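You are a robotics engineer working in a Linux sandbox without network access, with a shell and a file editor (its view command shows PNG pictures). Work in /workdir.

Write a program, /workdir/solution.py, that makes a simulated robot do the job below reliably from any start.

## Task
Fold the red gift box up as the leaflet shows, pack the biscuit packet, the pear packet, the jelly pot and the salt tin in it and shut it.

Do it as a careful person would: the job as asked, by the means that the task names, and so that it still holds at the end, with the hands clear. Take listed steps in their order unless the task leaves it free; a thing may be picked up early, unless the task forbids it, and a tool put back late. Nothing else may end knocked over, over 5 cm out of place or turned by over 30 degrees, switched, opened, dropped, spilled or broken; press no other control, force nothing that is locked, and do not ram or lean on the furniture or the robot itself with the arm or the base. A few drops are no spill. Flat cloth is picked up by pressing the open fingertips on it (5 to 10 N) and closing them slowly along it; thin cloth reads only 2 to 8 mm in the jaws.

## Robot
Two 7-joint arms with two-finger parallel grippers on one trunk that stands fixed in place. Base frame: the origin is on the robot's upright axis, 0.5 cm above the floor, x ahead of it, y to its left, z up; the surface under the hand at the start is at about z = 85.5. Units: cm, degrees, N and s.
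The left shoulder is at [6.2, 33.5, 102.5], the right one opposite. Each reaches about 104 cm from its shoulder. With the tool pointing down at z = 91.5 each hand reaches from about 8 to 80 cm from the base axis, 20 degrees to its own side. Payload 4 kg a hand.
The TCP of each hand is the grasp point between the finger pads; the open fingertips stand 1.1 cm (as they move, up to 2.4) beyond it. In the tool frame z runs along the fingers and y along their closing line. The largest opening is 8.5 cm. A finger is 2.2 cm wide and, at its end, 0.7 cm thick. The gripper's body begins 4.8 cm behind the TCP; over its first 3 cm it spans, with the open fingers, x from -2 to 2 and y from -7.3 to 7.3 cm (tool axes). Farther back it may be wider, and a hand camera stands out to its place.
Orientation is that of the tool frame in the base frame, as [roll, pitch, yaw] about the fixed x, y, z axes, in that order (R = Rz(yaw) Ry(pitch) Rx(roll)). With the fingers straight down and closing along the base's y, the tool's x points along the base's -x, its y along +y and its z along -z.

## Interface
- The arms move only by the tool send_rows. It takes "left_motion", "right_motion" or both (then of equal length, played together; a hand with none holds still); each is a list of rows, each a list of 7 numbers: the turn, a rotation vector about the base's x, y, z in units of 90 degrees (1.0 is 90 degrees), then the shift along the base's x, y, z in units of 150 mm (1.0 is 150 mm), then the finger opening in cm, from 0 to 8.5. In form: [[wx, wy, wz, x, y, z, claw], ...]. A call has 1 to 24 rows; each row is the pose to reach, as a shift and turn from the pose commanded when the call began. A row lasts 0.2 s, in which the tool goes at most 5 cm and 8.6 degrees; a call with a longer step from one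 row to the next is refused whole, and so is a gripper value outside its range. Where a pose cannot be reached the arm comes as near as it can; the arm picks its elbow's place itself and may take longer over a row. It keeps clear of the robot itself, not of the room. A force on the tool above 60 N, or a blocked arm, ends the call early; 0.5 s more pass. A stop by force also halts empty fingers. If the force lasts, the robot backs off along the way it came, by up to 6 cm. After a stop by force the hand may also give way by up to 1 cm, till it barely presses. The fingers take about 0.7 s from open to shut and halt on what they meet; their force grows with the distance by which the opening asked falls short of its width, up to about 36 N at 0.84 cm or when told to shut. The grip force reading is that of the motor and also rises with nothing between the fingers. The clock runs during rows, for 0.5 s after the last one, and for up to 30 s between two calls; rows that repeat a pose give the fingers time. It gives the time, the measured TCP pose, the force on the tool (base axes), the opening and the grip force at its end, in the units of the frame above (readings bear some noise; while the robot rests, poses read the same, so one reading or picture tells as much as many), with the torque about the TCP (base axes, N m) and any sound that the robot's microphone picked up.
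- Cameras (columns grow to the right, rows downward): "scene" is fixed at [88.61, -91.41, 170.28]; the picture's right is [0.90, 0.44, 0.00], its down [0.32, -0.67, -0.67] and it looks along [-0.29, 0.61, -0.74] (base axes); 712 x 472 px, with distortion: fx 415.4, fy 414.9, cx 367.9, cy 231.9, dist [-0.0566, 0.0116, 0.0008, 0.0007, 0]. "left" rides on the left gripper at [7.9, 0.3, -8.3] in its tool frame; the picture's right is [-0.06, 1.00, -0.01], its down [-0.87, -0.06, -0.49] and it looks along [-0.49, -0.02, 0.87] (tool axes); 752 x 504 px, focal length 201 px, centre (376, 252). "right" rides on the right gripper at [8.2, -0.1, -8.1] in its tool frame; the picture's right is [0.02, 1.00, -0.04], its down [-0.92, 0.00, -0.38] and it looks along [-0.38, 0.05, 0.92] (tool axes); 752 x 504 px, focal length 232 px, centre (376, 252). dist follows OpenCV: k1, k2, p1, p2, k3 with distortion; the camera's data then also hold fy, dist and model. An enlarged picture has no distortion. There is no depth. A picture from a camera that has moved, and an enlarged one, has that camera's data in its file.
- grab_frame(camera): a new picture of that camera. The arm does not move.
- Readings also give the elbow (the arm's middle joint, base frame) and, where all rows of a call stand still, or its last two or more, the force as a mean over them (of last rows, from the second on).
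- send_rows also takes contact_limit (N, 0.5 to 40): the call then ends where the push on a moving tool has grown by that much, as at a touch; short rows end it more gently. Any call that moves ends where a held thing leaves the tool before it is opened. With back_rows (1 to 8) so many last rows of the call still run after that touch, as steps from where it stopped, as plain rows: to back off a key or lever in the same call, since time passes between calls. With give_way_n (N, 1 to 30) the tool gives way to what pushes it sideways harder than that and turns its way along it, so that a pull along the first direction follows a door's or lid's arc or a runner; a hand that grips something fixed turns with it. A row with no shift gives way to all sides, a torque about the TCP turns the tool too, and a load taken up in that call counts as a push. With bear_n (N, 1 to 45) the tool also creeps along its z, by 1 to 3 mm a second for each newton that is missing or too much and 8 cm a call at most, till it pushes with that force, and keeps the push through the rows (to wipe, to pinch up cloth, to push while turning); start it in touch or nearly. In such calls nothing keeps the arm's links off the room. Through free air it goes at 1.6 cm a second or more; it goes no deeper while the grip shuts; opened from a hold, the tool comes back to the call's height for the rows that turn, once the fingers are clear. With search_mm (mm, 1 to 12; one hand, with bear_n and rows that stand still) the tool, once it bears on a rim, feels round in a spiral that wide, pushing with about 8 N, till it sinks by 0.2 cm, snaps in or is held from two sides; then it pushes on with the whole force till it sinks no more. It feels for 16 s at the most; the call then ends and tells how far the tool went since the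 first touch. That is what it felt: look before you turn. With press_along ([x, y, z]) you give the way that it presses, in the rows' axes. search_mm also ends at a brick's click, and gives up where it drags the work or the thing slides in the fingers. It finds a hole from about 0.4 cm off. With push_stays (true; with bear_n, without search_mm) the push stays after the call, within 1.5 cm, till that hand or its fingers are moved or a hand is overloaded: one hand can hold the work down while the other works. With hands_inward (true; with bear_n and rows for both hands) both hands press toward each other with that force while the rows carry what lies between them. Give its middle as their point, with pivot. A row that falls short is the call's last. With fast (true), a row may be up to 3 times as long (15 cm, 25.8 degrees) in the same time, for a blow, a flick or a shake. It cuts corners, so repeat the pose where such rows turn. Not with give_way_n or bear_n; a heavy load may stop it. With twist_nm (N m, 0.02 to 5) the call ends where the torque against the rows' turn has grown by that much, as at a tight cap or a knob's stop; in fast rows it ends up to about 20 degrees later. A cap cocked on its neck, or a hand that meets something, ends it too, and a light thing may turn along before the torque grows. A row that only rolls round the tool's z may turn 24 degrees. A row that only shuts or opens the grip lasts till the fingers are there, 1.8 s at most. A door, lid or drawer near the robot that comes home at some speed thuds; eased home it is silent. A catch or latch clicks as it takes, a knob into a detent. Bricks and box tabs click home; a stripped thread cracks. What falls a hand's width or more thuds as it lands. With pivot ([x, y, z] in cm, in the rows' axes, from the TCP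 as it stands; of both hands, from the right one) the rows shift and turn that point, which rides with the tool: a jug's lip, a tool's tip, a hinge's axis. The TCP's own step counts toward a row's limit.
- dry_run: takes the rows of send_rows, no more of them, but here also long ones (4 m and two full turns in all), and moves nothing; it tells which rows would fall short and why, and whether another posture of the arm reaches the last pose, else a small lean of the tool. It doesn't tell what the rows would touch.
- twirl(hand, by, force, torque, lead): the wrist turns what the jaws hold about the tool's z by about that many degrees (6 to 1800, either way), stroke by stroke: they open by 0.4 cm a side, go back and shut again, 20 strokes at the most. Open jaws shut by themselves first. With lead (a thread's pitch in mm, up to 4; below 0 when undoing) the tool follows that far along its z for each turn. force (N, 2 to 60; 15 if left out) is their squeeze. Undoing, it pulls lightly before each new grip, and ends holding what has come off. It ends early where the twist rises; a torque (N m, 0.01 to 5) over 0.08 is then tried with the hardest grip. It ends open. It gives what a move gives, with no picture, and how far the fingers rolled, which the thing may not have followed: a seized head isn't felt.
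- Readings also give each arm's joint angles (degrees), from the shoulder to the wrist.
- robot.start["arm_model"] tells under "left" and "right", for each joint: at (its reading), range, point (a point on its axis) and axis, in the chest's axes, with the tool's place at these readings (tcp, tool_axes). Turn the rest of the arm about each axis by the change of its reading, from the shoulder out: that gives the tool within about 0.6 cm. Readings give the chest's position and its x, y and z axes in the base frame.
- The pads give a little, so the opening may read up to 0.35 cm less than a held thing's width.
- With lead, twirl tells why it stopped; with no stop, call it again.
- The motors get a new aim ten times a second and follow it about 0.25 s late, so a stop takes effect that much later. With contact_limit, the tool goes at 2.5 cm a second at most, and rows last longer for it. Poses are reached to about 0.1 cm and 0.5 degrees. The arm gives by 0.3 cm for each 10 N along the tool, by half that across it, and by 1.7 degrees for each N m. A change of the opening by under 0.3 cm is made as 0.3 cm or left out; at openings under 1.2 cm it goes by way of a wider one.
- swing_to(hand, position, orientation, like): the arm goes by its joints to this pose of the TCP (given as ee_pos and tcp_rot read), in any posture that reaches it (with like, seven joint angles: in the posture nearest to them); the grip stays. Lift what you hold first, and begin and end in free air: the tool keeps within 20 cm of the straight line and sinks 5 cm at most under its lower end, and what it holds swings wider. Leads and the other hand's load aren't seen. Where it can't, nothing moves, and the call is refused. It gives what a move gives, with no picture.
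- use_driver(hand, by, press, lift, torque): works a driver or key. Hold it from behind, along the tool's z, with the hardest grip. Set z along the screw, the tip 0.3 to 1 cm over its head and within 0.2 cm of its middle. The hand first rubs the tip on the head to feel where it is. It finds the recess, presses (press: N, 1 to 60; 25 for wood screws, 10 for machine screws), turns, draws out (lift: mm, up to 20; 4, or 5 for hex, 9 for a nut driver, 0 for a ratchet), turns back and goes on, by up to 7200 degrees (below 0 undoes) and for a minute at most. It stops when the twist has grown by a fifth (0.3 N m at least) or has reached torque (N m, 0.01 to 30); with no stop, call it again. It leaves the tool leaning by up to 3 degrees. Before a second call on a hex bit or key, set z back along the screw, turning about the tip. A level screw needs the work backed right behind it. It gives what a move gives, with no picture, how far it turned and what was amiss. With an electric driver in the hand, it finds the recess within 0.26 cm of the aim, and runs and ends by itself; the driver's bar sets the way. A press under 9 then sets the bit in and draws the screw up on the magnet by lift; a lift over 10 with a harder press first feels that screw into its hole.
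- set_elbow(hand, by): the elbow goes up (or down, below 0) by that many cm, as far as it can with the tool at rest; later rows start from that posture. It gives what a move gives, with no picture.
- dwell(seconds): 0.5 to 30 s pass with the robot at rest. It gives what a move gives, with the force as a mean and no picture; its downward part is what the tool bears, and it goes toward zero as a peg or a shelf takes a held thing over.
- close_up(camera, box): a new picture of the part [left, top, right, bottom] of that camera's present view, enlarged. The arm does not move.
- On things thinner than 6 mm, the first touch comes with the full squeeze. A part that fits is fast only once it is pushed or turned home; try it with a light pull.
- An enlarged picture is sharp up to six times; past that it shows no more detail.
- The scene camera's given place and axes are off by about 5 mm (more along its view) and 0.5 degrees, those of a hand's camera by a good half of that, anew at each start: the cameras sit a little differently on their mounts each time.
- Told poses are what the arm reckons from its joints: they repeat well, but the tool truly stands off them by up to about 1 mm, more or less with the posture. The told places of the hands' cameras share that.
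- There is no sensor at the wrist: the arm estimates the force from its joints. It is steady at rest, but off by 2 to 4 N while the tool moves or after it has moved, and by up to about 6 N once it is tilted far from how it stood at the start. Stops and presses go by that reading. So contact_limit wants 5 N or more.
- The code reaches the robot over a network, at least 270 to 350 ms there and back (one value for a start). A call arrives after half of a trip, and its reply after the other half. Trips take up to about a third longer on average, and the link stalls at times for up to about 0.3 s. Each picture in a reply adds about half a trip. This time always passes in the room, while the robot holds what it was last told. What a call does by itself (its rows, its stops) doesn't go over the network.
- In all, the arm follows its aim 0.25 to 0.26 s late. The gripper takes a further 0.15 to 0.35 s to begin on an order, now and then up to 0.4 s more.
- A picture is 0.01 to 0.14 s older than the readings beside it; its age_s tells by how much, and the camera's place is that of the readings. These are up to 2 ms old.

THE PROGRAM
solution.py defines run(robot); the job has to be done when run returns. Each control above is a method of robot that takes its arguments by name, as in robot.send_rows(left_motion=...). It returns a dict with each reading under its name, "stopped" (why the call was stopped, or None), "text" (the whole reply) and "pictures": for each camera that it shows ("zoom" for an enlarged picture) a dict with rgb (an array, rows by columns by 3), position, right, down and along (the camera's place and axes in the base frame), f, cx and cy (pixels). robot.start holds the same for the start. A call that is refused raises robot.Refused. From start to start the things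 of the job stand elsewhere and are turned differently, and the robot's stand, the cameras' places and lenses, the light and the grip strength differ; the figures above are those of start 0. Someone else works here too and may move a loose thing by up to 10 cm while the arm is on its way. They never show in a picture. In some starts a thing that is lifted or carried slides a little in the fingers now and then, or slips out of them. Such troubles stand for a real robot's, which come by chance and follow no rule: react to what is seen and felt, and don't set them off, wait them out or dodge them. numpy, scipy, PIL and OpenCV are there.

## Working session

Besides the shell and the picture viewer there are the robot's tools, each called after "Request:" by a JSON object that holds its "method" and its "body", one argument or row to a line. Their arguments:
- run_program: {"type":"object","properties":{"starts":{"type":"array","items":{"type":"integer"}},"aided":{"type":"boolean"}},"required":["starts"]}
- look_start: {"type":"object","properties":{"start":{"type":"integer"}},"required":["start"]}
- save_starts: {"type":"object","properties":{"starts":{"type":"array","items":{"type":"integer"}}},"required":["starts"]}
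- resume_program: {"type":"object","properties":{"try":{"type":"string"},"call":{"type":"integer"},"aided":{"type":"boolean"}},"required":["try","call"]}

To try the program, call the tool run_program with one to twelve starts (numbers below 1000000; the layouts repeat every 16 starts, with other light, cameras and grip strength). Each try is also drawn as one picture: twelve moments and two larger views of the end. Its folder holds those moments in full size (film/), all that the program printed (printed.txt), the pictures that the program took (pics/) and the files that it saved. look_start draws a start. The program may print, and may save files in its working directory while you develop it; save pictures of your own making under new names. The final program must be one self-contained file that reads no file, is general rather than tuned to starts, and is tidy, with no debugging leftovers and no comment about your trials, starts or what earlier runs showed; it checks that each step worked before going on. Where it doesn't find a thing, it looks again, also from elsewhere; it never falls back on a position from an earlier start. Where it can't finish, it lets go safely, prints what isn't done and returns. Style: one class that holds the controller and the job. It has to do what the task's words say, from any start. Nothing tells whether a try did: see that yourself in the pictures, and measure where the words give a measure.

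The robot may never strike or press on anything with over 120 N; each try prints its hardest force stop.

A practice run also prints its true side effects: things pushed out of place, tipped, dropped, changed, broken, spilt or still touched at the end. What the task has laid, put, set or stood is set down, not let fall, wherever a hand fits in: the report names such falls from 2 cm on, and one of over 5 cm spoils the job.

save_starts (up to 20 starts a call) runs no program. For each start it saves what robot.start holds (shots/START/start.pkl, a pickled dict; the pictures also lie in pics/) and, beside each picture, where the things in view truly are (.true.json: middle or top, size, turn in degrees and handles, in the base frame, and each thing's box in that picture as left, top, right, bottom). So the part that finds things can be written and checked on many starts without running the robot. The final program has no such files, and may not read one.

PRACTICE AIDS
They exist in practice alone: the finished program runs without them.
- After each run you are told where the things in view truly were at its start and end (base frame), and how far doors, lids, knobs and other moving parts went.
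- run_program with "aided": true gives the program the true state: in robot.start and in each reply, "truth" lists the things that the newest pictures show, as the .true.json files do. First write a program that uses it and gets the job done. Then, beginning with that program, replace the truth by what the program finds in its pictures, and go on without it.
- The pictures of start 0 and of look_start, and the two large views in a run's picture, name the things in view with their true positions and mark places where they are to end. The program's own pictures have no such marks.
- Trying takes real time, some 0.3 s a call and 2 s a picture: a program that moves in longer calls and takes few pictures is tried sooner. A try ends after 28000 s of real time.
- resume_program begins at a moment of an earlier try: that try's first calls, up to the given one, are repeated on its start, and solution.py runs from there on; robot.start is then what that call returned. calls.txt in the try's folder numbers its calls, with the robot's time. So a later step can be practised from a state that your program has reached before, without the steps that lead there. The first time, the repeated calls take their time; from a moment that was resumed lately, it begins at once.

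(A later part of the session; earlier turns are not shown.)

View /workdir/pics/m.png

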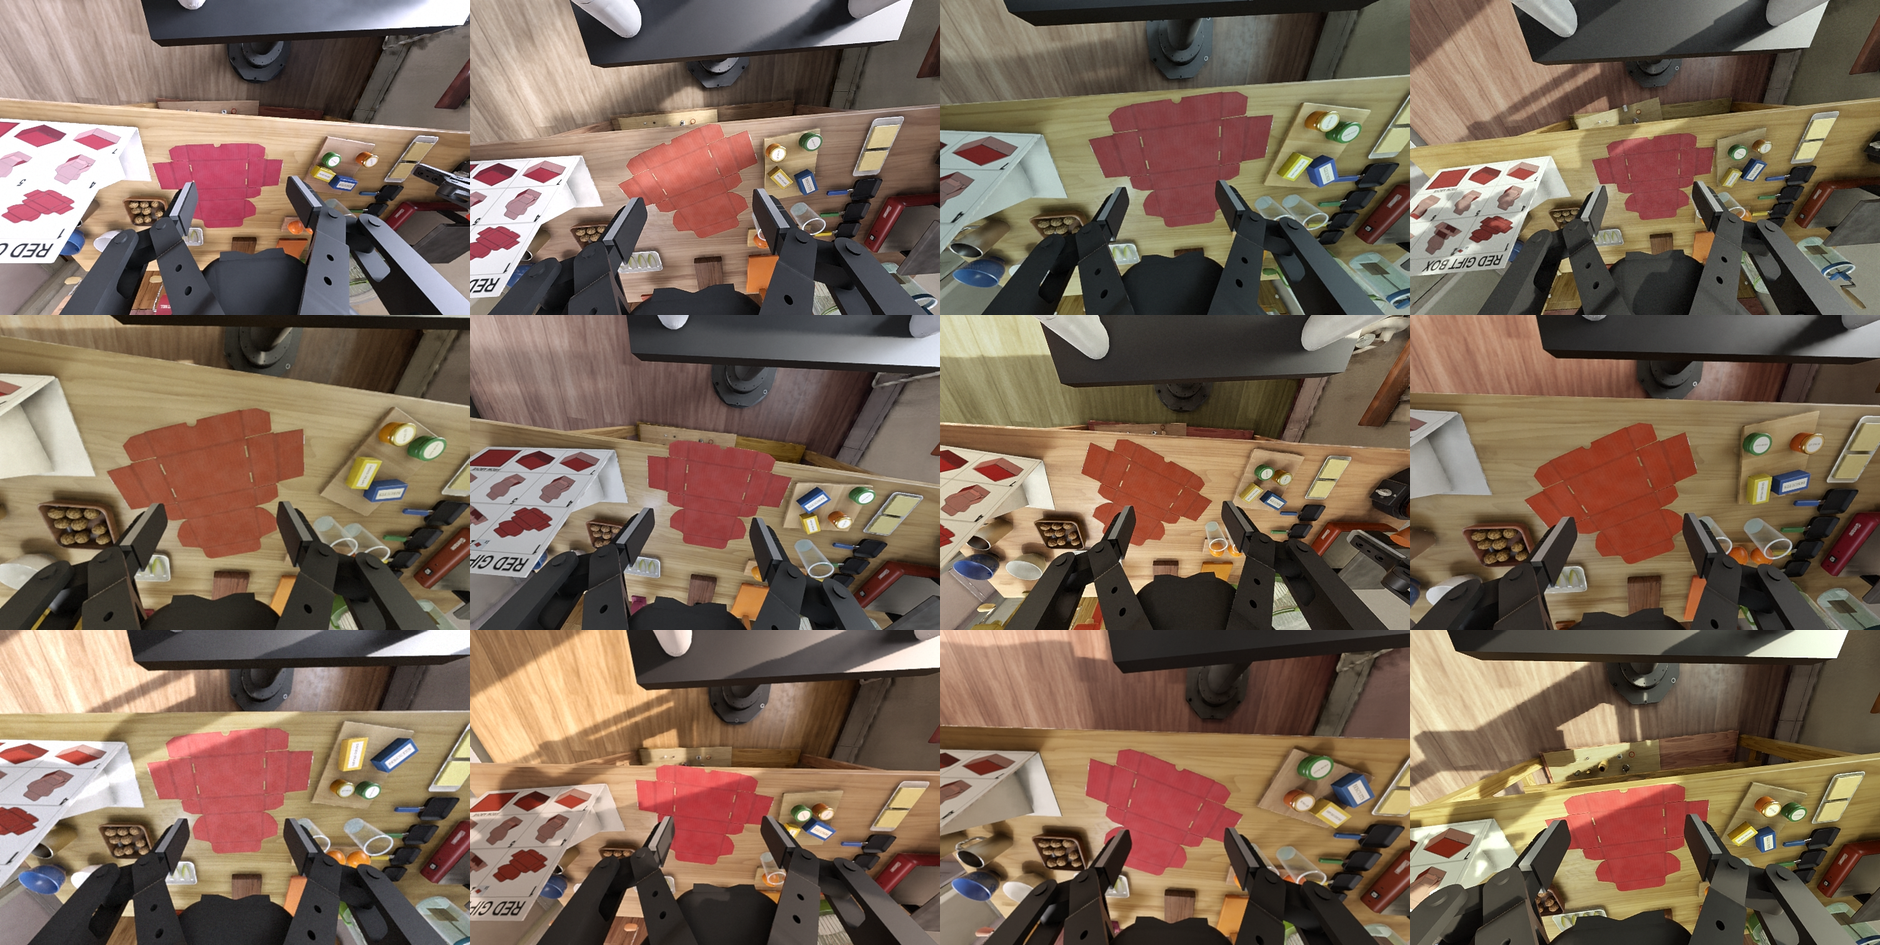

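```bash
mkdir -p /workdir/dev; cd /workdir; cat > dev/lib.py <<'E'
import numpy as np, cv2, time
from scipy.spatial.transform import Rotation as Rot, Slerp
A=np.array
def unit(v):
    v=A(v,float); return v/np.linalg.norm(v)
def frame(z,y):
    z=unit(z); y=A(y,float); y=unit(y-z*(y@z)); return np.column_stack([np.cross(y,z),y,z])
def rot(axis,deg): return Rot.from_rotvec(unit(axis)*np.radians(deg)).as_matrix()
class Bot:
    def __init__(s,robot):
        s.r=robot; s.last=robot.start; s.cmd={}
        for h in ('left','right'):
            p,R=s.pose(h); s.cmd[h]=[p,R,min(8.5,s.last[h+'_finger_gap'])]
    def pose(s,h):
        return A(s.last[h+'_ee_pos'],float),Rot.from_euler('xyz',s.last[h+'_tcp_rot'],degrees=True).as_matrix()
    def sync(s,h):
        s.cmd[h][:2]=s.pose(h)
    def path(s,h,wps,v=3.0,w=7.0):
        p0,R0,g0=s.cmd[h]; out=[]
        for wp in wps:
            p,R,g=(list(wp)+[None,None])[:3]
            p=p0 if p is None else A(p,float); R=R0 if R is None else R; g=g0 if g is None else g
            rv=Rot.from_matrix(R@R0.T).as_rotvec()
            n=max(1,int(np.ceil(max(np.linalg.norm(p-p0)/v,np.degrees(np.linalg.norm(rv))/w))))
            for i in range(1,n+1):
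                t=i/n; out.append((p0+(p-p0)*t,Rot.from_rotvec(rv*t).as_matrix()@R0,g))
            p0,R0,g0=p,R,g
        return out
    def rows(s,h,poses):
        p0,R0,_=s.cmd[h]
        return [[float(x) for x in (*(Rot.from_matrix(R@R0.T).as_rotvec()/(np.pi/2)),*((p-p0)/15),g)] for p,R,g in poses]
    def play(s,paths,**kw):
        n=max(len(p) for p in paths.values())
        paths={h:p+[p[-1]]*(n-len(p)) for h,p in paths.items()}
        for i in range(0,n,24):
            s.last=s.r.send_rows(**{h+'_motion':s.rows(h,p[i:i+24]) for h,p in paths.items()},**kw)
            for h,p in paths.items(): s.cmd[h]=list(p[i:i+24][-1])
            if s.last['stopped']:
                print('STOP',s.last['stopped'])
                for h in paths: s.sync(h)
                return False
        return True
    def go(s,h,*wps,v=3.0,w=7.0,**kw):
        return s.play({h:s.path(h,wps,v,w)},**kw)
    def show(s,tag='',hs=('left','right')):
        for h in hs:
            p,R=s.pose(h)
            print(tag,h,'p',p,'err',np.round(p-s.cmd[h][0],2),'rerr',round(np.degrees(Rot.from_matrix(R@s.cmd[h][1].T).magnitude()),1),'F',s.last[h+'_contact_force'],'gap',s.last[h+'_finger_gap'],s.last[h+'_gripper_force'],'q',s.last[h+'_joint angles'])
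E
cat > dev/e1.py <<'E'
def run(robot):
    b=Bot(robot)
    R0=b.cmd['right'][1]
    b.go('right',([56,-11,118],rot([0,1,0],20)@R0))
    print(b.last['text']); print(b.last.keys()); print(b.last['pictures'].keys())
    r=robot.grab_frame(camera='right')
    print(r['text'])
    for t in r['truth']: print(t)
    r=robot.close_up(camera='right',box=[226,150,526,350])
    print(r['text'],r['pictures']['zoom']['rgb'].shape)
    b.go('right',([25,-45,125],R0),([15,-62,122],rot([0,1,0],-25)@R0))
    b.show()
    r=robot.grab_frame(camera='right')
    r=robot.close_up(camera='right',box=[76,50,526,350])
E
cat dev/lib.py dev/e1.py > solution.py
```

```text
(no output)
```

Request:
{"method": "run_program", "body": {
  "starts": [0],
  "aided": true
}}

```text
start 0: the program ran to its end; ended at 9 s after 6 calls; force stops 0; side effects: none; picture: runs/002_start0/film.png
truly, at the start (base frame, cm): red gift box middle [51.0, -11.0, 85.6], turned -90.0 degrees; biscuit packet middle [57.9, 25.7, 88.0], turned 13.0 degrees; red gift box inside top [51.4, -11.0, 85.7], turned -90.0 degrees; pear packet middle [58.0, 16.9, 87.9], turned 37.0 degrees; jelly pot middle [49.5, 16.2, 88.5], turned 45.0 degrees; salt tin middle [47.8, 25.2, 88.0], turned 12.0 degrees; red gift box front wall middle [42.0, -11.0, 85.6], turned to 0.0 degrees (shut 90.0, open 0.0); red gift box left front ear middle [42.2, 1.6, 85.6], turned to -0.0 degrees (shut 90.0, open 0.0); red gift box right front ear middle [42.1, -23.5, 85.6], turned to -0.0 degrees (shut 90.0, open 0.0); red gift box left outer wall middle [51.1, 2.0, 85.6], turned to 0.0 degrees (shut 90.0, open 0.0); red gift box right outer wall middle [50.9, -24.0, 85.6], turned to 0.0 degrees (shut 90.0, open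 0.0); red gift box left wall top middle [51.1, 5.1, 85.6], turned to 0.0 degrees (shut 90.0, open 0.0); red gift box right wall top middle [50.9, -27.1, 85.6], turned to 0.0 degrees (shut 90.0, open 0.0); red gift box left inner wall middle [51.1, 8.2, 85.6], turned to 0.0 degrees (shut 90.0, open 0.0); red gift box back wall middle [60.0, -11.1, 85.6], turned to -0.0 degrees (shut 90.0, open 0.0); red gift box right inner wall middle [50.9, -30.2, 85.6], turned to 0.0 degrees (shut 90.0, open 0.0)
truly, at the end (base frame, cm): red gift box middle [51.0, -11.0, 85.6], turned -90.0 degrees; biscuit packet middle [57.9, 25.7, 88.0], turned 13.0 degrees; red gift box inside top [51.4, -11.0, 85.7], turned -90.0 degrees; pear packet middle [58.0, 16.9, 87.9], turned 37.0 degrees; jelly pot middle [49.5, 16.2, 88.5], turned 45.0 degrees; salt tin middle [47.8, 25.2, 88.0], turned 12.0 degrees; red gift box left front ear middle [42.2, 1.6, 85.6], turned to -0.0 degrees (shut 90.0, open 0.0); red gift box left inner wall middle [51.1, 8.2, 85.6], turned to 0.0 degrees (shut 90.0, open 0.0); serving board middle [55.1, 21.7, 86.1], turned -98.0 degrees; red gift box left wall top middle [51.1, 5.1, 85.6], turned to 0.0 degrees (shut 90.0, open 0.0); red gift box left outer wall middle [51.1, 2.0, 85.6], turned to 0.0 degrees (shut 90.0, open 0.0)
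truly, parts that move: red gift box front wall turns from 90 (shut) to 0 (open) degrees: 0 at the start, 0 to 0 on the way, 0 at the end; red gift box left front ear turns from 90 (shut) to 0 (open) degrees: -0 at the start, -0 to -0 on the way, -0 at the end; red gift box right front ear turns from 90 (shut) to 0 (open) degrees: -0 at the start, -0 to -0 on the way, -0 at the end; red gift box left outer wall turns from 90 (shut) to 0 (open) degrees: 0 at the start, 0 to 0 on the way, 0 at the end; red gift box right outer wall turns from 90 (shut) to 0 (open) degrees: 0 at the start, 0 to 0 on the way, 0 at the end; red gift box left wall top turns from 90 (shut) to 0 (open) degrees: 0 at the start, 0 to 0 on the way, 0 at the end; red gift box right wall top turns from 90 (shut) to 0 (open) degrees: 0 at the start, 0 to 0 on the way, 0 at the end; red gift box left inner wall turns from 90 (shut) to 0 (open) degrees: 0 at the start, 0 to 0 on the way, 0 at the end
8.5], 'size': [4.8, 4.8, 3.4], 'yaw': 45.0, 'tilt': 0, 'foot_top_z': [86.8, 90.2]}
{'name': 'salt tin', 'centre': [47.8, 25.2, 88.0], 'size': [4.5, 4.5, 2.5], 'yaw': 12.0, 'tilt': 0, 'foot_top_z': [86.8, 89.3]}
{'name': 'red gift box front wall', 'centre': [42.0, -11.0, 85.6], 'moves': 'turns', 'axis': [0.0, 1.0, 0.0], 'pivot': [44.9, -11.0, 85.6], 'now': 0.0, 'shut_open': [90.0, 0.0]}
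{'name': 'red gift box back wall', 'centre': [60.0, -11.1, 85.6], 'moves': 'turns', 'axis': [0.0, -1.0, 0.0], 'pivot': [57.1, -11.0, 85.6], 'now': -0.0, 'shut_open': [90.0, 0.0]}
{'name': 'red gift box left outer wall', 'centre': [51.1, 2.0, 85.6], 'moves': 'turns', 'axis': [1.0, 0.0, 0.0], 'pivot': [51.0, -0.9, 85.6], 'now': 0.0, 'shut_open': [90.0, 0.0]}
{'name': 'red gift box left front ear', 'centre': [42.2, 1.6, 85.6], 'handles': [[42.6, 3.8, 85.6]], 'moves': 'turns', 'axis': [1.0, 0.0, 0.0], 'pivot': [42.0, -1.1, 85.6], 'now': -0.0, 'shut_open': [90.0, 0.0]}
{'name': 'red gift box right outer wall', 'centre': [50.9, -24.0, 85.6], 'moves': 'turns', 'axis': [-1.0, 0.0, 0.0], 'pivot': [50.9, -21.1, 85.6], 'now': 0.0, 'shut_open': [90.0, 0.0]}
{'name': 'red gift box right front ear', 'centre': [42.1, -23.5, 85.6], 'handles': [[42.5, -25.7, 85.6]], 'moves': 'turns', 'axis': [-1.0, 0.0, 0.0], 'pivot': [41.9, -20.8, 85.6], 'now': -0.0, 'shut_open': [90.0, 0.0]}
{'name': 'red gift box left wall top', 'centre': [51.1, 5.1, 85.6], 'moves': 'turns', 'axis': [1.0, 0.0, 0.0], 'pivot': [51.1, 4.9, 85.6], 'now': 0.0, 'shut_open': [90.0, 0.0]}
{'name': 'red gift box right wall top', 'centre': [50.9, -27.1, 85.6], 'moves': 'turns', 'axis': [-1.0, 0.0, 0.0], 'pivot': [50.9, -26.9, 85.6], 'now': 0.0, 'shut_open': [90.0, 0.0]}
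{'name': 'red gift box left back ear', 'centre': [59.9, 1.5, 85.6], 'handles': [[59.5, 3.7, 85.6]], 'moves': 'turns', 'axis': [1.0, 0.0, 0.0], 'pivot': [60.1, -1.2, 85.6], 'now': 0.0, 'shut_open': [90.0, 0.0]}
{'name': 'red gift box right back ear', 'centre': [59.8, -23.6, 85.6], 'handles': [[59.4, -25.8, 85.6]], 'moves': 'turns', 'axis': [-1.0, 0.0, 0.0], 'pivot': [60.0, -20.9, 85.6], 'now': 0.0, 'shut_open': [90.0, 0.0]}
2.51 times; it has an f, cx and cy of its own (504, 752, 3)
 left p [ 32.35  19.02 118.62] err [ 0.   -0.01  0.  ] rerr 0.0 F [-0.6, -0.3, -0.4] gap 8.53 0.1 q [22.4, -1.4, -5.0, 82.2, -0.2, 99.4, 152.7]
 right p [ 12.55 -51.81 122.66] err [-2.45 10.19  0.66] rerr 5.1 F [-0.1, 0.2, 0.9] gap 8.53 0.0 q [40.1, -52.2, 22.5, 89.5, 28.1, 117.4, 175.5]
```

```bash
cd /workdir; ls runs/002_start0 runs/002_start0/*/; cat runs/002_start0/calls.txt; head -c 2500 runs/002_start0/printed.txt
```

```text
runs/002_start0:
calls.txt
film
film.png
pics
printed.txt
solution.py

runs/002_start0/film/:
00_0s.png
01_0s.png
02_0s.png
03_8s.png
04_8s.png
05_8s.png
06_8s.png
07_8s.png
08_8s.png
09_9s.png
10_9s.png
11_9s.png

runs/002_start0/pics/:
000_left.json
000_left.png
000_right.json
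000_right.png
000_scene.json
000_scene.png
002_right.json
002_right.png
003_zoom.json
003_zoom.png
006_right.json
006_right.png
007_zoom.json
007_zoom.png
1 1.8 s send_rows
2 2.1 s grab_frame
3 2.6 s close_up
4 7.7 s send_rows
5 8.0 s grab_frame
6 8.5 s close_up
clock: 1.8
left_ee_pos: [32.35, 19.04, 118.62]
left_tcp_rot: [180.0, -0.2, 179.9]
left_contact_force: [-0.2, 0.1, -0.5]
left_wrist_torque: [-0.14, 0.08, 0.07]
left_finger_gap: 8.53
left_gripper_force: 0.0
left_joint angles: [22.4, -1.4, -5.0, 82.2, -0.2, 99.3, 152.7]
left_elbow: [5.2, 33.89, 144.51]
right_ee_pos: [47.8, -10.61, 117.12]
right_tcp_rot: [179.9, -11.2, -179.9]
right_contact_force: [0.7, -0.6, 0.7]
right_wrist_torque: [0.04, 0.06, -0.07]
right_finger_gap: 8.53
right_gripper_force: 0.0
right_joint angles: [22.8, 33.1, -5.6, 39.1, -2.5, 117.8, 151.3]
right_elbow: [27.39, -24.6, 137.8]
right hand out of reach, approached as far as the arm can: row 5 (row 5: joint 6 at its end (1 is at the shoulder); short by 2.6 cm and 3.0 degrees)
right joints allow a turn about the tool's z of: [330.0, -30.0]
chest position: [0.0, -0.0, 102.47]
chest axes: [[1.0, 0.0, 0.0], [0.0, 1.0, 0.0], [0.0, 0.0, 1.0]]
dict_keys(['stopped', 'text', 'clock', 'left_ee_pos', 'left_tcp_rot', 'left_contact_force', 'left_wrist_torque', 'left_finger_gap', 'left_gripper_force', 'left_joint angles', 'left_elbow', 'right_ee_pos', 'right_tcp_rot', 'right_contact_force', 'right_wrist_torque', 'right_finger_gap', 'right_gripper_force', 'right_joint angles', 'right_elbow', 'right hand out of reach, approached as far as the arm can', "right joints allow a turn about the tool's z of", 'chest position', 'chest axes', 'truth', 'pictures'])
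dict_keys([])
taken
{'name': 'red gift box', 'centre': [51.0, -11.0, 85.6], 'size': [20.1, 12.2, 0.2], 'yaw': -90.0, 'tilt': 0, 'foot_top_z': [85.5, 85.7]}
{'name': 'biscuit packet', 'centre': [57.9, 25.7, 88.0], 'size': [7.9, 4.8, 2.5], 'yaw': 13.0, 'tilt': 0, 'foot_top_z': [86.8, 89.3]}
{'name': 'red gift box inside', 'top': [51.4, -11.0, 85.7], 'size': [16.2, 9.6], 'yaw': -90.0}
{'name': 'pear packet', 'centre': [58.0, 16.9, 87.9], 'size': [6.5, 3.7, 2.3], 'yaw': 37.0, 'tilt': 0, 'foot_top_z': [86.8, 89.0]}
{'name': 'jelly pot', 'centre': [49.5, 16.2, 88.5], 'size': [4.8, 4.8, 3.4], 'yaw': 45.0, 'tilt': 0, 'foot_top_z': [86.8, 90.2]}
{'name': 'salt tin', 'centre': [47.8, 25.2, 88.0], 'size': [4.5, 4.5, 2.5], 'yaw': 12.0, 'tilt': 0, 'foot_top_z': [86.8, 89.3]}
{'name': 'red gift box front wall', 'centre': [42.0, -11.0, 85.6], 'moves': 'turns', 'axis': [0.0, 1.0, 0.0], 'pivot': [44.9, -11.0, 85.6], 'now': 0.0, 'shut_open': [90.0, 0.0]}
{'name': 'red gift box back wall', 'centre': [60.0, -11.1, 85.6], 'moves': 'turns', 'axis': [0.0, -1.0, 0.0], 'pivot': [5
```

View /workdir/runs/002_start0/pics/007_zoom.png

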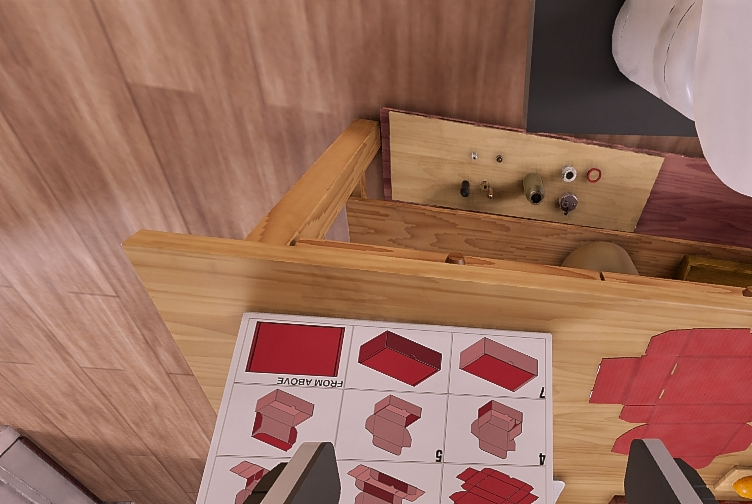

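View /workdir/runs/002_start0/pics/003_zoom.png

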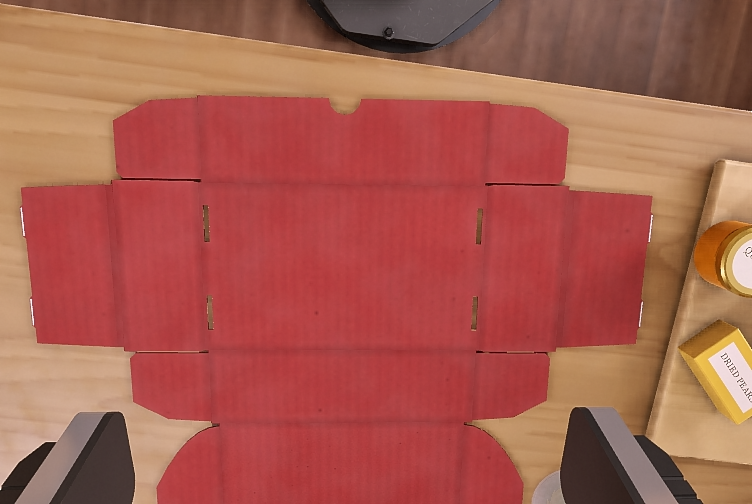

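View /workdir/runs/002_start0/pics/006_right.png

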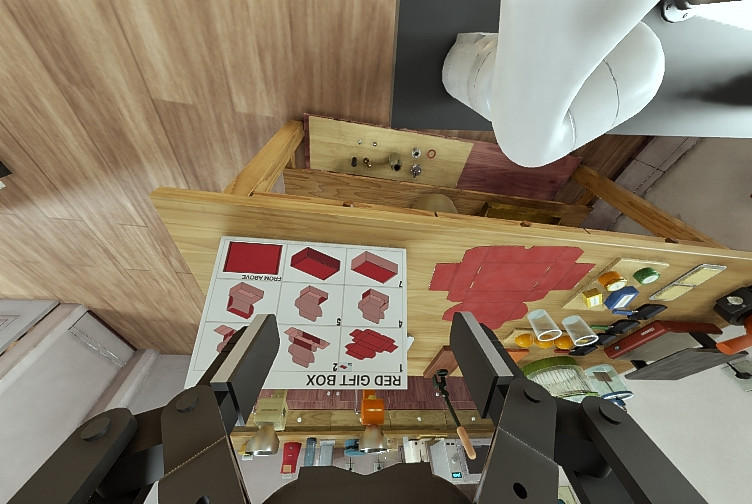

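```bash
cd /workdir; cat > dev/e1.py <<'E'
def run(robot):
    b=Bot(robot)
    p,R0,_=b.cmd['right']
    b.go('right',(p+[0,-2,0],rot([0,1,0],-18)@R0))
    b.show()
    c=robot.grab_frame(camera='right')['pictures']['right']
    hsv=cv2.cvtColor(c['rgb'],cv2.COLOR_RGB2HSV)
    for y in (155,205,255):
      for x in (175,295):
        r=robot.close_up(camera='right',box=[x,y,x+125,y+84])
    r=robot.close_up(camera='right',box=[170,150,440,331])
E
cat dev/lib.py dev/e1.py > solution.py
```

```text
(no output)
```

Request:
{"method": "resume_program", "body": {
  "try": "002_start0",
  "call": 4
}}

```text
start 0: the program ran to its end; ended at 14 s after 9 calls; force stops 0; side effects: none; picture: runs/003_start0/film.png
truly, at the start (base frame, cm): red gift box middle [51.0, -11.0, 85.6], turned -90.0 degrees; biscuit packet middle [57.9, 25.7, 88.0], turned 13.0 degrees; red gift box inside top [51.4, -11.0, 85.7], turned -90.0 degrees; pear packet middle [58.0, 16.9, 87.9], turned 37.0 degrees; jelly pot middle [49.5, 16.2, 88.5], turned 45.0 degrees; salt tin middle [47.8, 25.2, 88.0], turned 12.0 degrees; red gift box front wall middle [42.0, -11.0, 85.6], turned to 0.0 degrees (shut 90.0, open 0.0); red gift box left front ear middle [42.2, 1.6, 85.6], turned to -0.0 degrees (shut 90.0, open 0.0); red gift box right front ear middle [42.1, -23.5, 85.6], turned to -0.0 degrees (shut 90.0, open 0.0); red gift box left outer wall middle [51.1, 2.0, 85.6], turned to 0.0 degrees (shut 90.0, open 0.0); red gift box right outer wall middle [50.9, -24.0, 85.6], turned to 0.0 degrees (shut 90.0, open 0.0); red gift box left wall top middle [51.1, 5.1, 85.6], turned to 0.0 degrees (shut 90.0, open 0.0); red gift box right wall top middle [50.9, -27.1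, 85.6], turned to 0.0 degrees (shut 90.0, open 0.0); red gift box left inner wall middle [51.1, 8.2, 85.6], turned to 0.0 degrees (shut 90.0, open 0.0); red gift box back wall middle [60.0, -11.1, 85.6], turned to -0.0 degrees (shut 90.0, open 0.0); red gift box right inner wall middle [50.9, -30.2, 85.6], turned to 0.0 degrees (shut 90.0, open 0.0)
truly, at the end (base frame, cm): red gift box middle [51.0, -11.0, 85.6], turned -90.0 degrees; biscuit packet middle [57.9, 25.7, 88.0], turned 13.0 degrees; red gift box inside top [51.4, -11.0, 85.7], turned -90.0 degrees; pear packet middle [58.0, 16.9, 87.9], turned 37.0 degrees; jelly pot middle [49.5, 16.2, 88.5], turned 45.0 degrees; salt tin middle [47.8, 25.2, 88.0], turned 12.0 degrees; red gift box left front ear middle [42.2, 1.6, 85.6], turned to -0.0 degrees (shut 90.0, open 0.0); red gift box left inner wall middle [51.1, 8.2, 85.6], turned to 0.0 degrees (shut 90.0, open 0.0); serving board middle [55.1, 21.7, 86.1], turned -98.0 degrees; red gift box left wall top middle [51.1, 5.1, 85.6], turned to 0.0 degrees (shut 90.0, open 0.0); red gift box left outer wall middle [51.1, 2.0, 85.6], turned to 0.0 degrees (shut 90.0, open 0.0)
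truly, parts that move: red gift box front wall turns from 90 (shut) to 0 (open) degrees: 0 at the start, 0 to 0 on the way, 0 at the end; red gift box left front ear turns from 90 (shut) to 0 (open) degrees: -0 at the start, -0 to -0 on the way, -0 at the end; red gift box right front ear turns from 90 (shut) to 0 (open) degrees: -0 at the start, -0 to -0 on the way, -0 at the end; red gift box left outer wall turns from 90 (shut) to 0 (open) degrees: 0 at the start, 0 to 0 on the way, 0 at the end; red gift box right outer wall turns from 90 (shut) to 0 (open) degrees: 0 at the start, 0 to 0 on the way, 0 at the end; red gift box left wall top turns from 90 (shut) to 0 (open) degrees: 0 at the start, 0 to 0 on the way, 0 at the end; red gift box right wall top turns from 90 (shut) to 0 (open) degrees: 0 at the start, 0 to 0 on the way, 0 at the end; red gift box left inner wall turns from 90 (shut) to 0 (open) degrees: 0 at the start, 0 to 0 on the way, 0 at the end
 left p [ 32.35  19.02 118.62] err [0. 0. 0.] rerr 0.0 F [-0.7, -0.1, -0.9] gap 8.53 0.1 q [22.4, -1.4, -5.0, 82.2, -0.2, 99.4, 152.7]
 right p [ 12.58 -53.78 122.73] err [0.04 0.01 0.06] rerr 0.5 F [-1.4, -0.2, 0.0] gap 8.53 0.0 q [38.1, -64.2, 16.7, 94.0, 31.8, 108.6, 175.3]
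```

```bash
cd /workdir; ls runs/003_start0/pics; python3 -c "
from PIL import Image
import glob
f=sorted(glob.glob('runs/003_start0/pics/*zoom.png'))
W=Image.new('RGB',(1504,504+600))
for i in range(6): W.paste(Image.open(f[i]),(i%2*722,i//2*300))
W.rotate(180).save('pics/m.png')
"
```

```text
007_right.json
007_right.png
008_zoom.json
008_zoom.png
009_zoom.json
009_zoom.png
010_zoom.json
010_zoom.png
011_zoom.json
011_zoom.png
012_zoom.json
012_zoom.png
013_zoom.json
013_zoom.png
015_zoom.json
015_zoom.png
```

View /workdir/pics/m.png

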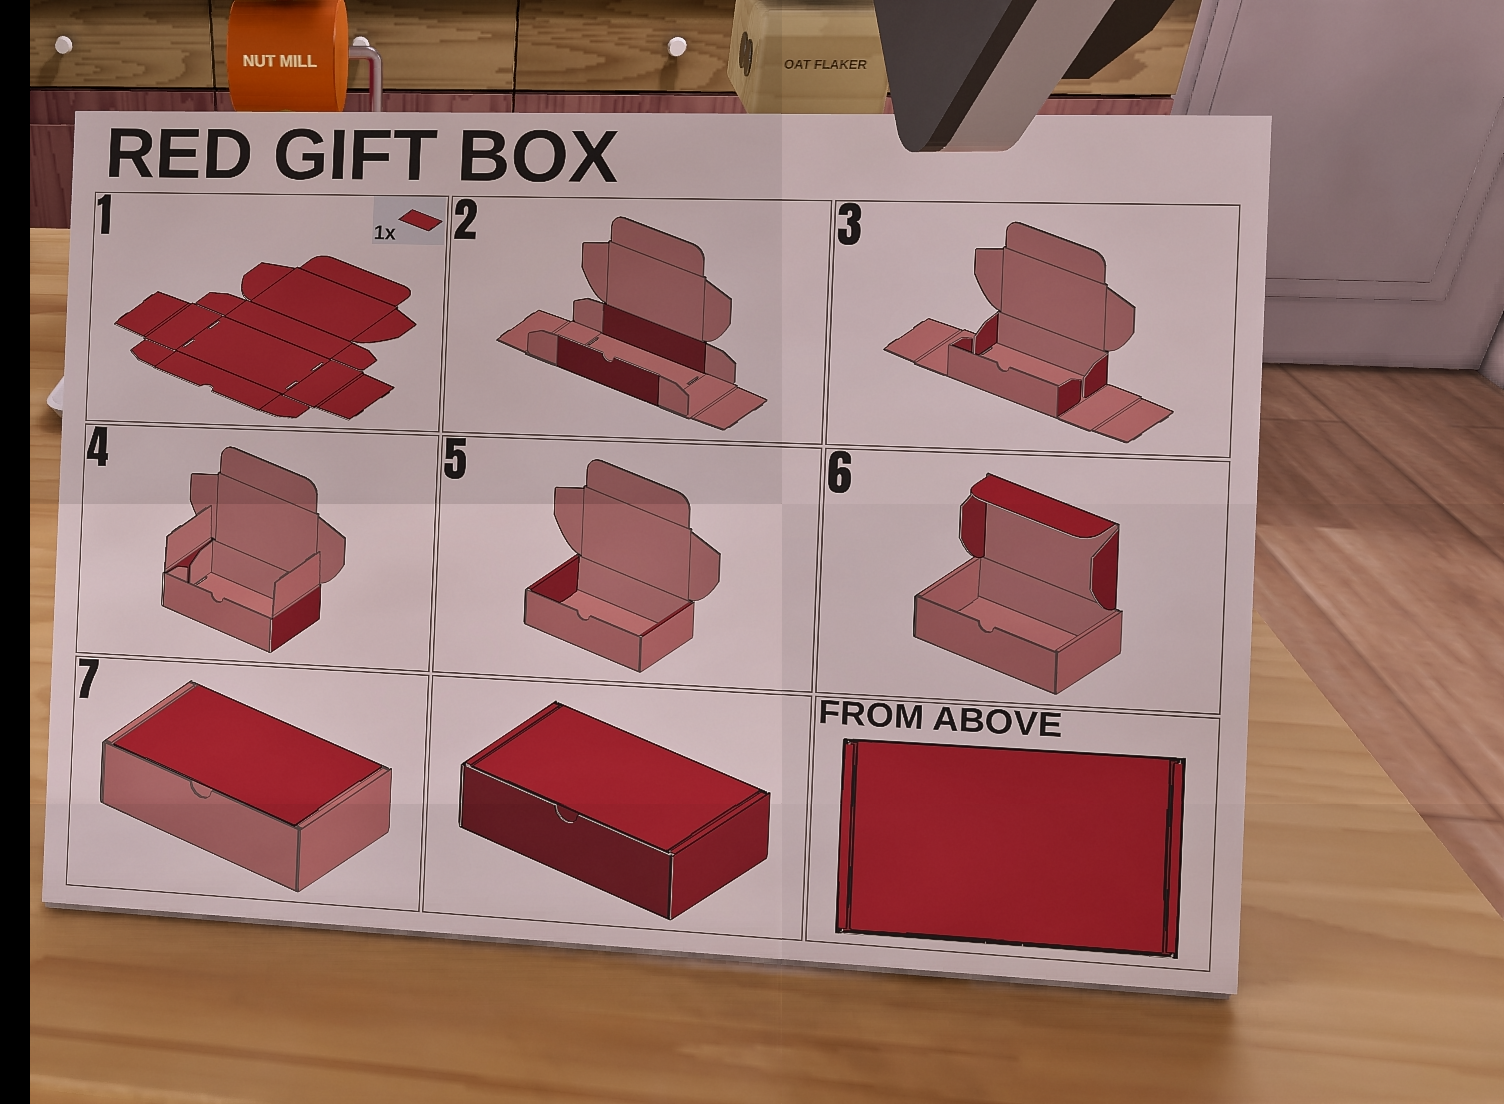

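```bash
cd /workdir; cat > dev/e1.py <<'E'
def run(robot):
    b=Bot(robot)
    D=frame([0,0,-1],[0,1,0])
    D2=frame([0,0,-1],[1,0,0])
    D3=frame([0,0,-1],[0,-1,0])
    b.go('right',([58,-11,103],D))
    r=robot.grab_frame(camera='right')
    r=robot.close_up(camera='right',box=[116,20,636,368])
    b.go('right',([58,-11,103],D2),([60,-11,103],D3))
    b.show()
    r=robot.grab_frame(camera='right')
    for t in r['truth']: 
        if 'lid' in t['name'] or 'flap' in t['name']: print(t)
    r=robot.close_up(camera='right',box=[166,0,586,281])
    b.go('right',([66,-11,96],D3))
    r=robot.grab_frame(camera='right')
    for t in r['truth']: 
        if 'lid' in t['name'] or 'flap' in t['name']: print(t)
    # gripper seen from the other hand
    b.go('right',([45,-11,110],D2),([45,-11,110],D))
    Lh=frame([0,-1,-0.45],[1,0,0])
    print(Lh)
    b.go('left',([40,25,112],D2),([45,12,103],Lh))
    b.show()
    for R,g in ((D,8.5),(D2,8.5),(D2,4),(D2,0),(D,0)):
        b.go('right',(None,R,g)); b.go('right',(None,R,g))
        b.show('g',['right'])
        r=robot.close_up(camera='left',box=[196,130,556,371])
E
cat dev/lib.py dev/e1.py > solution.py
```

```text
(no output)
```

Request:
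{"method": "run_program", "body": {
  "starts": [0],
  "aided": true
}}

```text
start 0: the program ran to its end; ended at 47 s after 27 calls; force stops 0; side effects: none; picture: runs/004_start0/film.png
truly, at the start (base frame, cm): red gift box middle [51.0, -11.0, 85.6], turned -90.0 degrees; biscuit packet middle [57.9, 25.7, 88.0], turned 13.0 degrees; red gift box inside top [51.4, -11.0, 85.7], turned -90.0 degrees; pear packet middle [58.0, 16.9, 87.9], turned 37.0 degrees; jelly pot middle [49.5, 16.2, 88.5], turned 45.0 degrees; salt tin middle [47.8, 25.2, 88.0], turned 12.0 degrees; red gift box front wall middle [42.0, -11.0, 85.6], turned to 0.0 degrees (shut 90.0, open 0.0); red gift box left front ear middle [42.2, 1.6, 85.6], turned to -0.0 degrees (shut 90.0, open 0.0); red gift box right front ear middle [42.1, -23.5, 85.6], turned to -0.0 degrees (shut 90.0, open 0.0); red gift box left outer wall middle [51.1, 2.0, 85.6], turned to 0.0 degrees (shut 90.0, open 0.0); red gift box right outer wall middle [50.9, -24.0, 85.6], turned to 0.0 degrees (shut 90.0, open 0.0); red gift box left wall top middle [51.1, 5.1, 85.6], turned to 0.0 degrees (shut 90.0, open 0.0); red gift box right wall top middle [50.9, -27.1, 85.6], turned to 0.0 degrees (shut 90.0, open 0.0); red gift box left inner wall middle [51.1, 8.2, 85.6], turned to 0.0 degrees (shut 90.0, open 0.0); red gift box back wall middle [60.0, -11.1, 85.6], turned to -0.0 degrees (shut 90.0, open 0.0); red gift box right inner wall middle [50.9, -30.2, 85.6], turned to 0.0 degrees (shut 90.0, open 0.0)
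truly, at the end (base frame, cm): red gift box middle [51.0, -11.0, 85.6], turned -90.0 degrees; biscuit packet middle [57.9, 25.7, 88.0], turned 13.0 degrees; red gift box inside top [51.4, -11.0, 85.7], turned -90.0 degrees; pear packet middle [58.0, 16.9, 87.9], turned 37.0 degrees; jelly pot middle [49.5, 16.2, 88.5], turned 45.0 degrees; salt tin middle [47.8, 25.2, 88.0], turned 12.0 degrees; red gift box front wall middle [42.0, -11.0, 85.6], turned to 0.0 degrees (shut 90.0, open 0.0); red gift box right front ear middle [42.1, -23.5, 85.6], turned to -0.0 degrees (shut 90.0, open 0.0); red gift box left front ear middle [42.2, 1.6, 85.6], turned to -0.0 degrees (shut 90.0, open 0.0); red gift box right outer wall middle [50.9, -24.0, 85.6], turned to 0.0 degrees (shut 90.0, open 0.0); red gift box left outer wall middle [51.1, 2.0, 85.6], turned to 0.0 degrees (shut 90.0, open 0.0); red gift box back wall middle [60.0, -11.1, 85.6], turned to -0.0 degrees (shut 90.0, open 0.0); red gift box right wall top middle [50.9, -27.1, 85.6], turned to 0.0 degrees (shut 90.0, open 0.0); red gift box left wall top middle [51.1, 5.1, 85.6], turned to 0.0 degrees (shut 90.0, open 0.0); red gift box right back ear middle [59.8, -23.6, 85.6], turned to 0.0 degrees (shut 90.0, open 0.0); red gift box left back ear middle [59.9, 1.5, 85.6], turned to 0.0 degrees (shut 90.0, open 0.0)
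truly, parts that move: red gift box front wall turns from 90 (shut) to 0 (open) degrees: 0 at the start, 0 to 0 on the way, 0 at the end; red gift box left front ear turns from 90 (shut) to 0 (open) degrees: -0 at the start, -0 to -0 on the way, -0 at the end; red gift box right front ear turns from 90 (shut) to 0 (open) degrees: -0 at the start, -0 to -0 on the way, -0 at the end; red gift box left outer wall turns from 90 (shut) to 0 (open) degrees: 0 at the start, 0 to 0 on the way, 0 at the end; red gift box right outer wall turns from 90 (shut) to 0 (open) degrees: 0 at the start, 0 to 0 on the way, 0 at the end; red gift box left wall top turns from 90 (shut) to 0 (open) degrees: 0 at the start, 0 to 0 on the way, 0 at the end; red gift box right wall top turns from 90 (shut) to 0 (open) degrees: 0 at the start, 0 to 0 on the way, 0 at the end; red gift box left inner wall turns from 90 (shut) to 0 (open) degrees: 0 at the start, 0 to 0 on the way, 0 at the end
5.6], 'handles': [[70.5, 2.3, 85.6]], 'moves': 'turns', 'axis': [1.0, 0.0, 0.0], 'pivot': [68.8, -1.9, 85.6], 'now': 0.0, 'shut_open': [90.0, 0.0]}
{'name': 'red gift box right lid wing', 'centre': [69.0, -22.5, 85.6], 'handles': [[70.4, -24.6, 85.6]], 'moves': 'turns', 'axis': [-1.0, 0.0, 0.0], 'pivot': [68.8, -20.4, 85.6], 'now': 0.0, 'shut_open': [90.0, 0.0]}
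{'name': 'red gift box tuck flap', 'centre': [77.5, -11.1, 85.6], 'handles': [[79.3, -11.2, 85.6]], 'moves': 'turns', 'axis': [0.0, -1.0, 0.0], 'pivot': [74.9, -11.1, 85.6], 'now': -0.0, 'shut_open': [90.0, 0.0]}
{'name': 'red gift box lid', 'centre': [68.9, -11.1, 85.6], 'moves': 'turns', 'axis': [0.0, -1.0, 0.0], 'pivot': [62.9, -11.1, 85.6], 'now': 0.0, 'shut_open': [90.0, 0.0]}
{'name': 'red gift box tuck flap', 'centre': [77.5, -11.1, 85.6], 'handles': [[79.3, -11.2, 85.6]], 'moves': 'turns', 'axis': [0.0, -1.0, 0.0], 'pivot': [74.9, -11.1, 85.6], 'now': -0.0, 'shut_open': [90.0, 0.0]}
{'name': 'red gift box left lid wing', 'centre': [69.2, 0.3, 85.6], 'handles': [[70.5, 2.3, 85.6]], 'moves': 'turns', 'axis': [1.0, 0.0, 0.0], 'pivot': [68.8, -1.9, 85.6], 'now': 0.0, 'shut_open': [90.0, 0.0]}
{'name': 'red gift box right lid wing', 'centre': [69.0, -22.5, 85.6], 'handles': [[70.4, -24.6, 85.6]], 'moves': 'turns', 'axis': [-1.0, 0.0, 0.0], 'pivot': [68.8, -20.4, 85.6], 'now': 0.0, 'shut_open': [90.0, 0.0]}
[[ 0.          1.          0.        ]
 [ 0.41036468  0.         -0.91192151]
 [-0.91192151  0.         -0.41036468]]
 left p [ 38.52  23.85 113.17] err [-6.48 11.85 10.17] rerr 67.6 F [0.7, -0.6, -0.8] gap 8.53 0.0 q [144.9, -51.4, 54.7, 88.9, 46.1, 117.5, 175.1]
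 right p [ 44.99 -10.97 109.97] err [-0.01  0.03 -0.03] rerr 0.1 F [0.9, -0.1, 0.4] gap 8.53 0.2 q [33.9, 18.4, 6.9, 74.4, -2.3, 87.3, 152.9]
g right p [ 44.98 -10.97 109.96] err [-0.02  0.03 -0.04] rerr 0.1 F [0.9, -0.2, 0.3] gap 8.53 0.0 q [33.9, 18.4, 6.9, 74.4, -2.3, 87.3, 152.9]
g right p [ 45.01 -10.96 110.01] err [0.01 0.04 0.01] rerr 0.2 F [0.1, 0.5, 0.9] gap 8.53 0.1 q [44.4, 18.9, 22.5, 74.6, -7.1, 87.9, 67.5]
g right p [ 45.01 -10.96 110.  ] err [0.01 0.04 0.  ] rerr 0.2 F [0.0, 0.5, 1.0] gap 4.03 0.0 q [44.4, 18.9, 22.5, 74.6, -7.1, 87.9, 67.5]
g right p [ 45.01 -10.96 110.  ] err [0.01 0.04 0.  ] rerr 0.2 F [0.1, 0.5, 0.8] gap 0.0 27.5 q [44.4, 18.9, 22.5, 74.6, -7.1, 87.9, 67.5]
g right p [ 45.   -11.02 109.98] err [ 0.   -0.02 -0.02] rerr 0.2 F [0.3, 1.3, -0.1] gap 0.0 26.4 q [34.9, 18.3, 8.4, 74.5, -2.7, 87.2, 153.1]
```

```bash
cd /workdir; cat > dev/vis.py <<'E'
import numpy as np, cv2, json
from PIL import Image
A=np.array
def load(fn):
    c=json.load(open(fn[:-4]+'.json')); c={k:(A(v) if isinstance(v,list) else v) for k,v in c.items()}
    c['rgb']=A(Image.open(fn).convert('RGB')); return c
def proj(c,P):
    d=P-c['position']; z=d@c['along']
    return np.stack([c['cx']+c['f']*(d@c['right'])/z,c['cy']+c['f']*(d@c['down'])/z],-1)
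def rect(c,x0,x1,y0,y1,z,s=20):
    X,Y=np.meshgrid(np.arange(x1,x0,-1/s),np.arange(y1,y0,-1/s),indexing='ij')
    uv=proj(c,np.stack([X,Y,X*0+z],-1)).astype(np.float32)-0.5
    return cv2.remap(c['rgb'],uv[...,0],uv[...,1],cv2.INTER_CUBIC)
E
ls runs/004_start0/pics; python3 -c "
import sys; sys.path.insert(0,'dev')
from vis import *
import glob
f=sorted(glob.glob('runs/004_start0/pics/*.png'))[3:]
a=rect(load(f[2]),36,84,-36,14,85.65,24)
for i in range(0,50,2):
    cv2.line(a,(i*24+24,0),(i*24+24,12),(0,0,0)); cv2.putText(a,str(24-i),(i*24+16,24),0,0.4,(0,0,0))
    cv2.line(a,(0,i*24+24),(12,i*24+24),(0,0,0)); cv2.putText(a,str(32-i),(14,i*24+28),0,0.4,(0,0,0))
Image.fromarray(a).save('pics/m.png')
"
```

```text
000_left.json
000_left.png
000_right.json
000_right.png
000_scene.json
000_scene.png
002_right.json
002_right.png
003_zoom.json
003_zoom.png
007_right.json
007_right.png
008_zoom.json
008_zoom.png
010_right.json
010_right.png
018_zoom.json
018_zoom.png
022_zoom.json
022_zoom.png
025_zoom.json
025_zoom.png
029_zoom.json
029_zoom.png
033_zoom.json
033_zoom.png
```

View /workdir/pics/m.png

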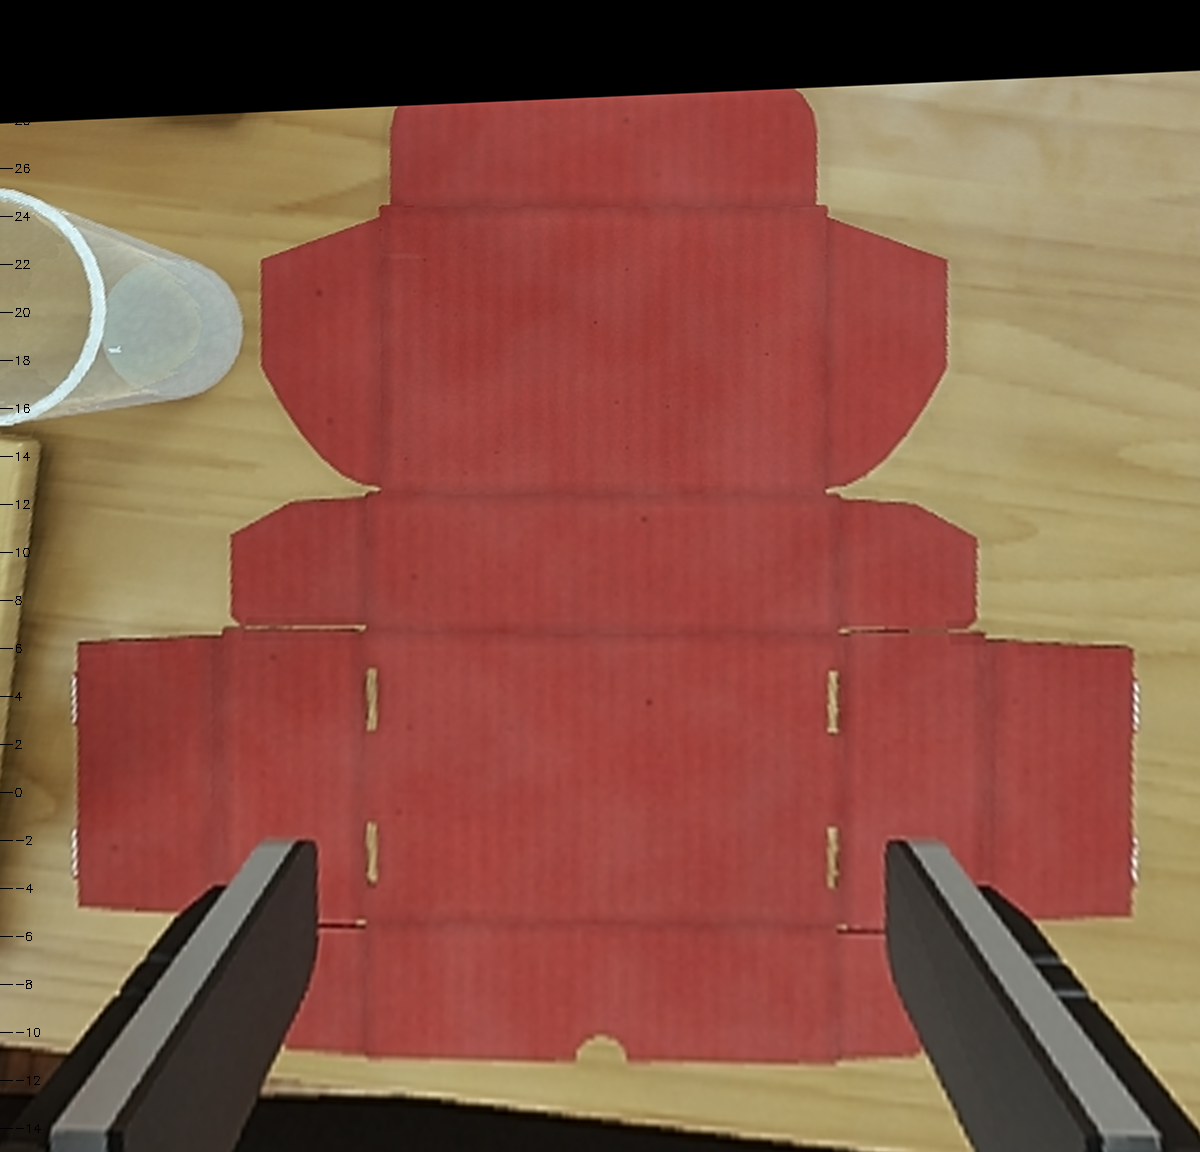

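```bash
cd /workdir; python3 -c "
from PIL import Image
import glob
f=sorted(glob.glob('runs/004_start0/pics/*.png'))[3:]
W=Image.new('RGB',(1504,1008))
for i,k in enumerate([1,4,6,8]): W.paste(Image.open(f[k]),(i%2*752,i//2*504))
W.save('pics/m.png')
"; cat runs/004_start0/calls.txt | head -14
```

```text
1 2.5 s send_rows
2 2.9 s grab_frame
3 3.5 s close_up
4 9.3 s send_rows
5 10.5 s send_rows
6 10.9 s grab_frame
7 11.4 s close_up
8 13.2 s send_rows
9 13.6 s grab_frame
10 19.4 s send_rows
11 20.8 s send_rows
12 27.4 s send_rows
13 28.4 s send_rows
14 29.5 s send_rows
```

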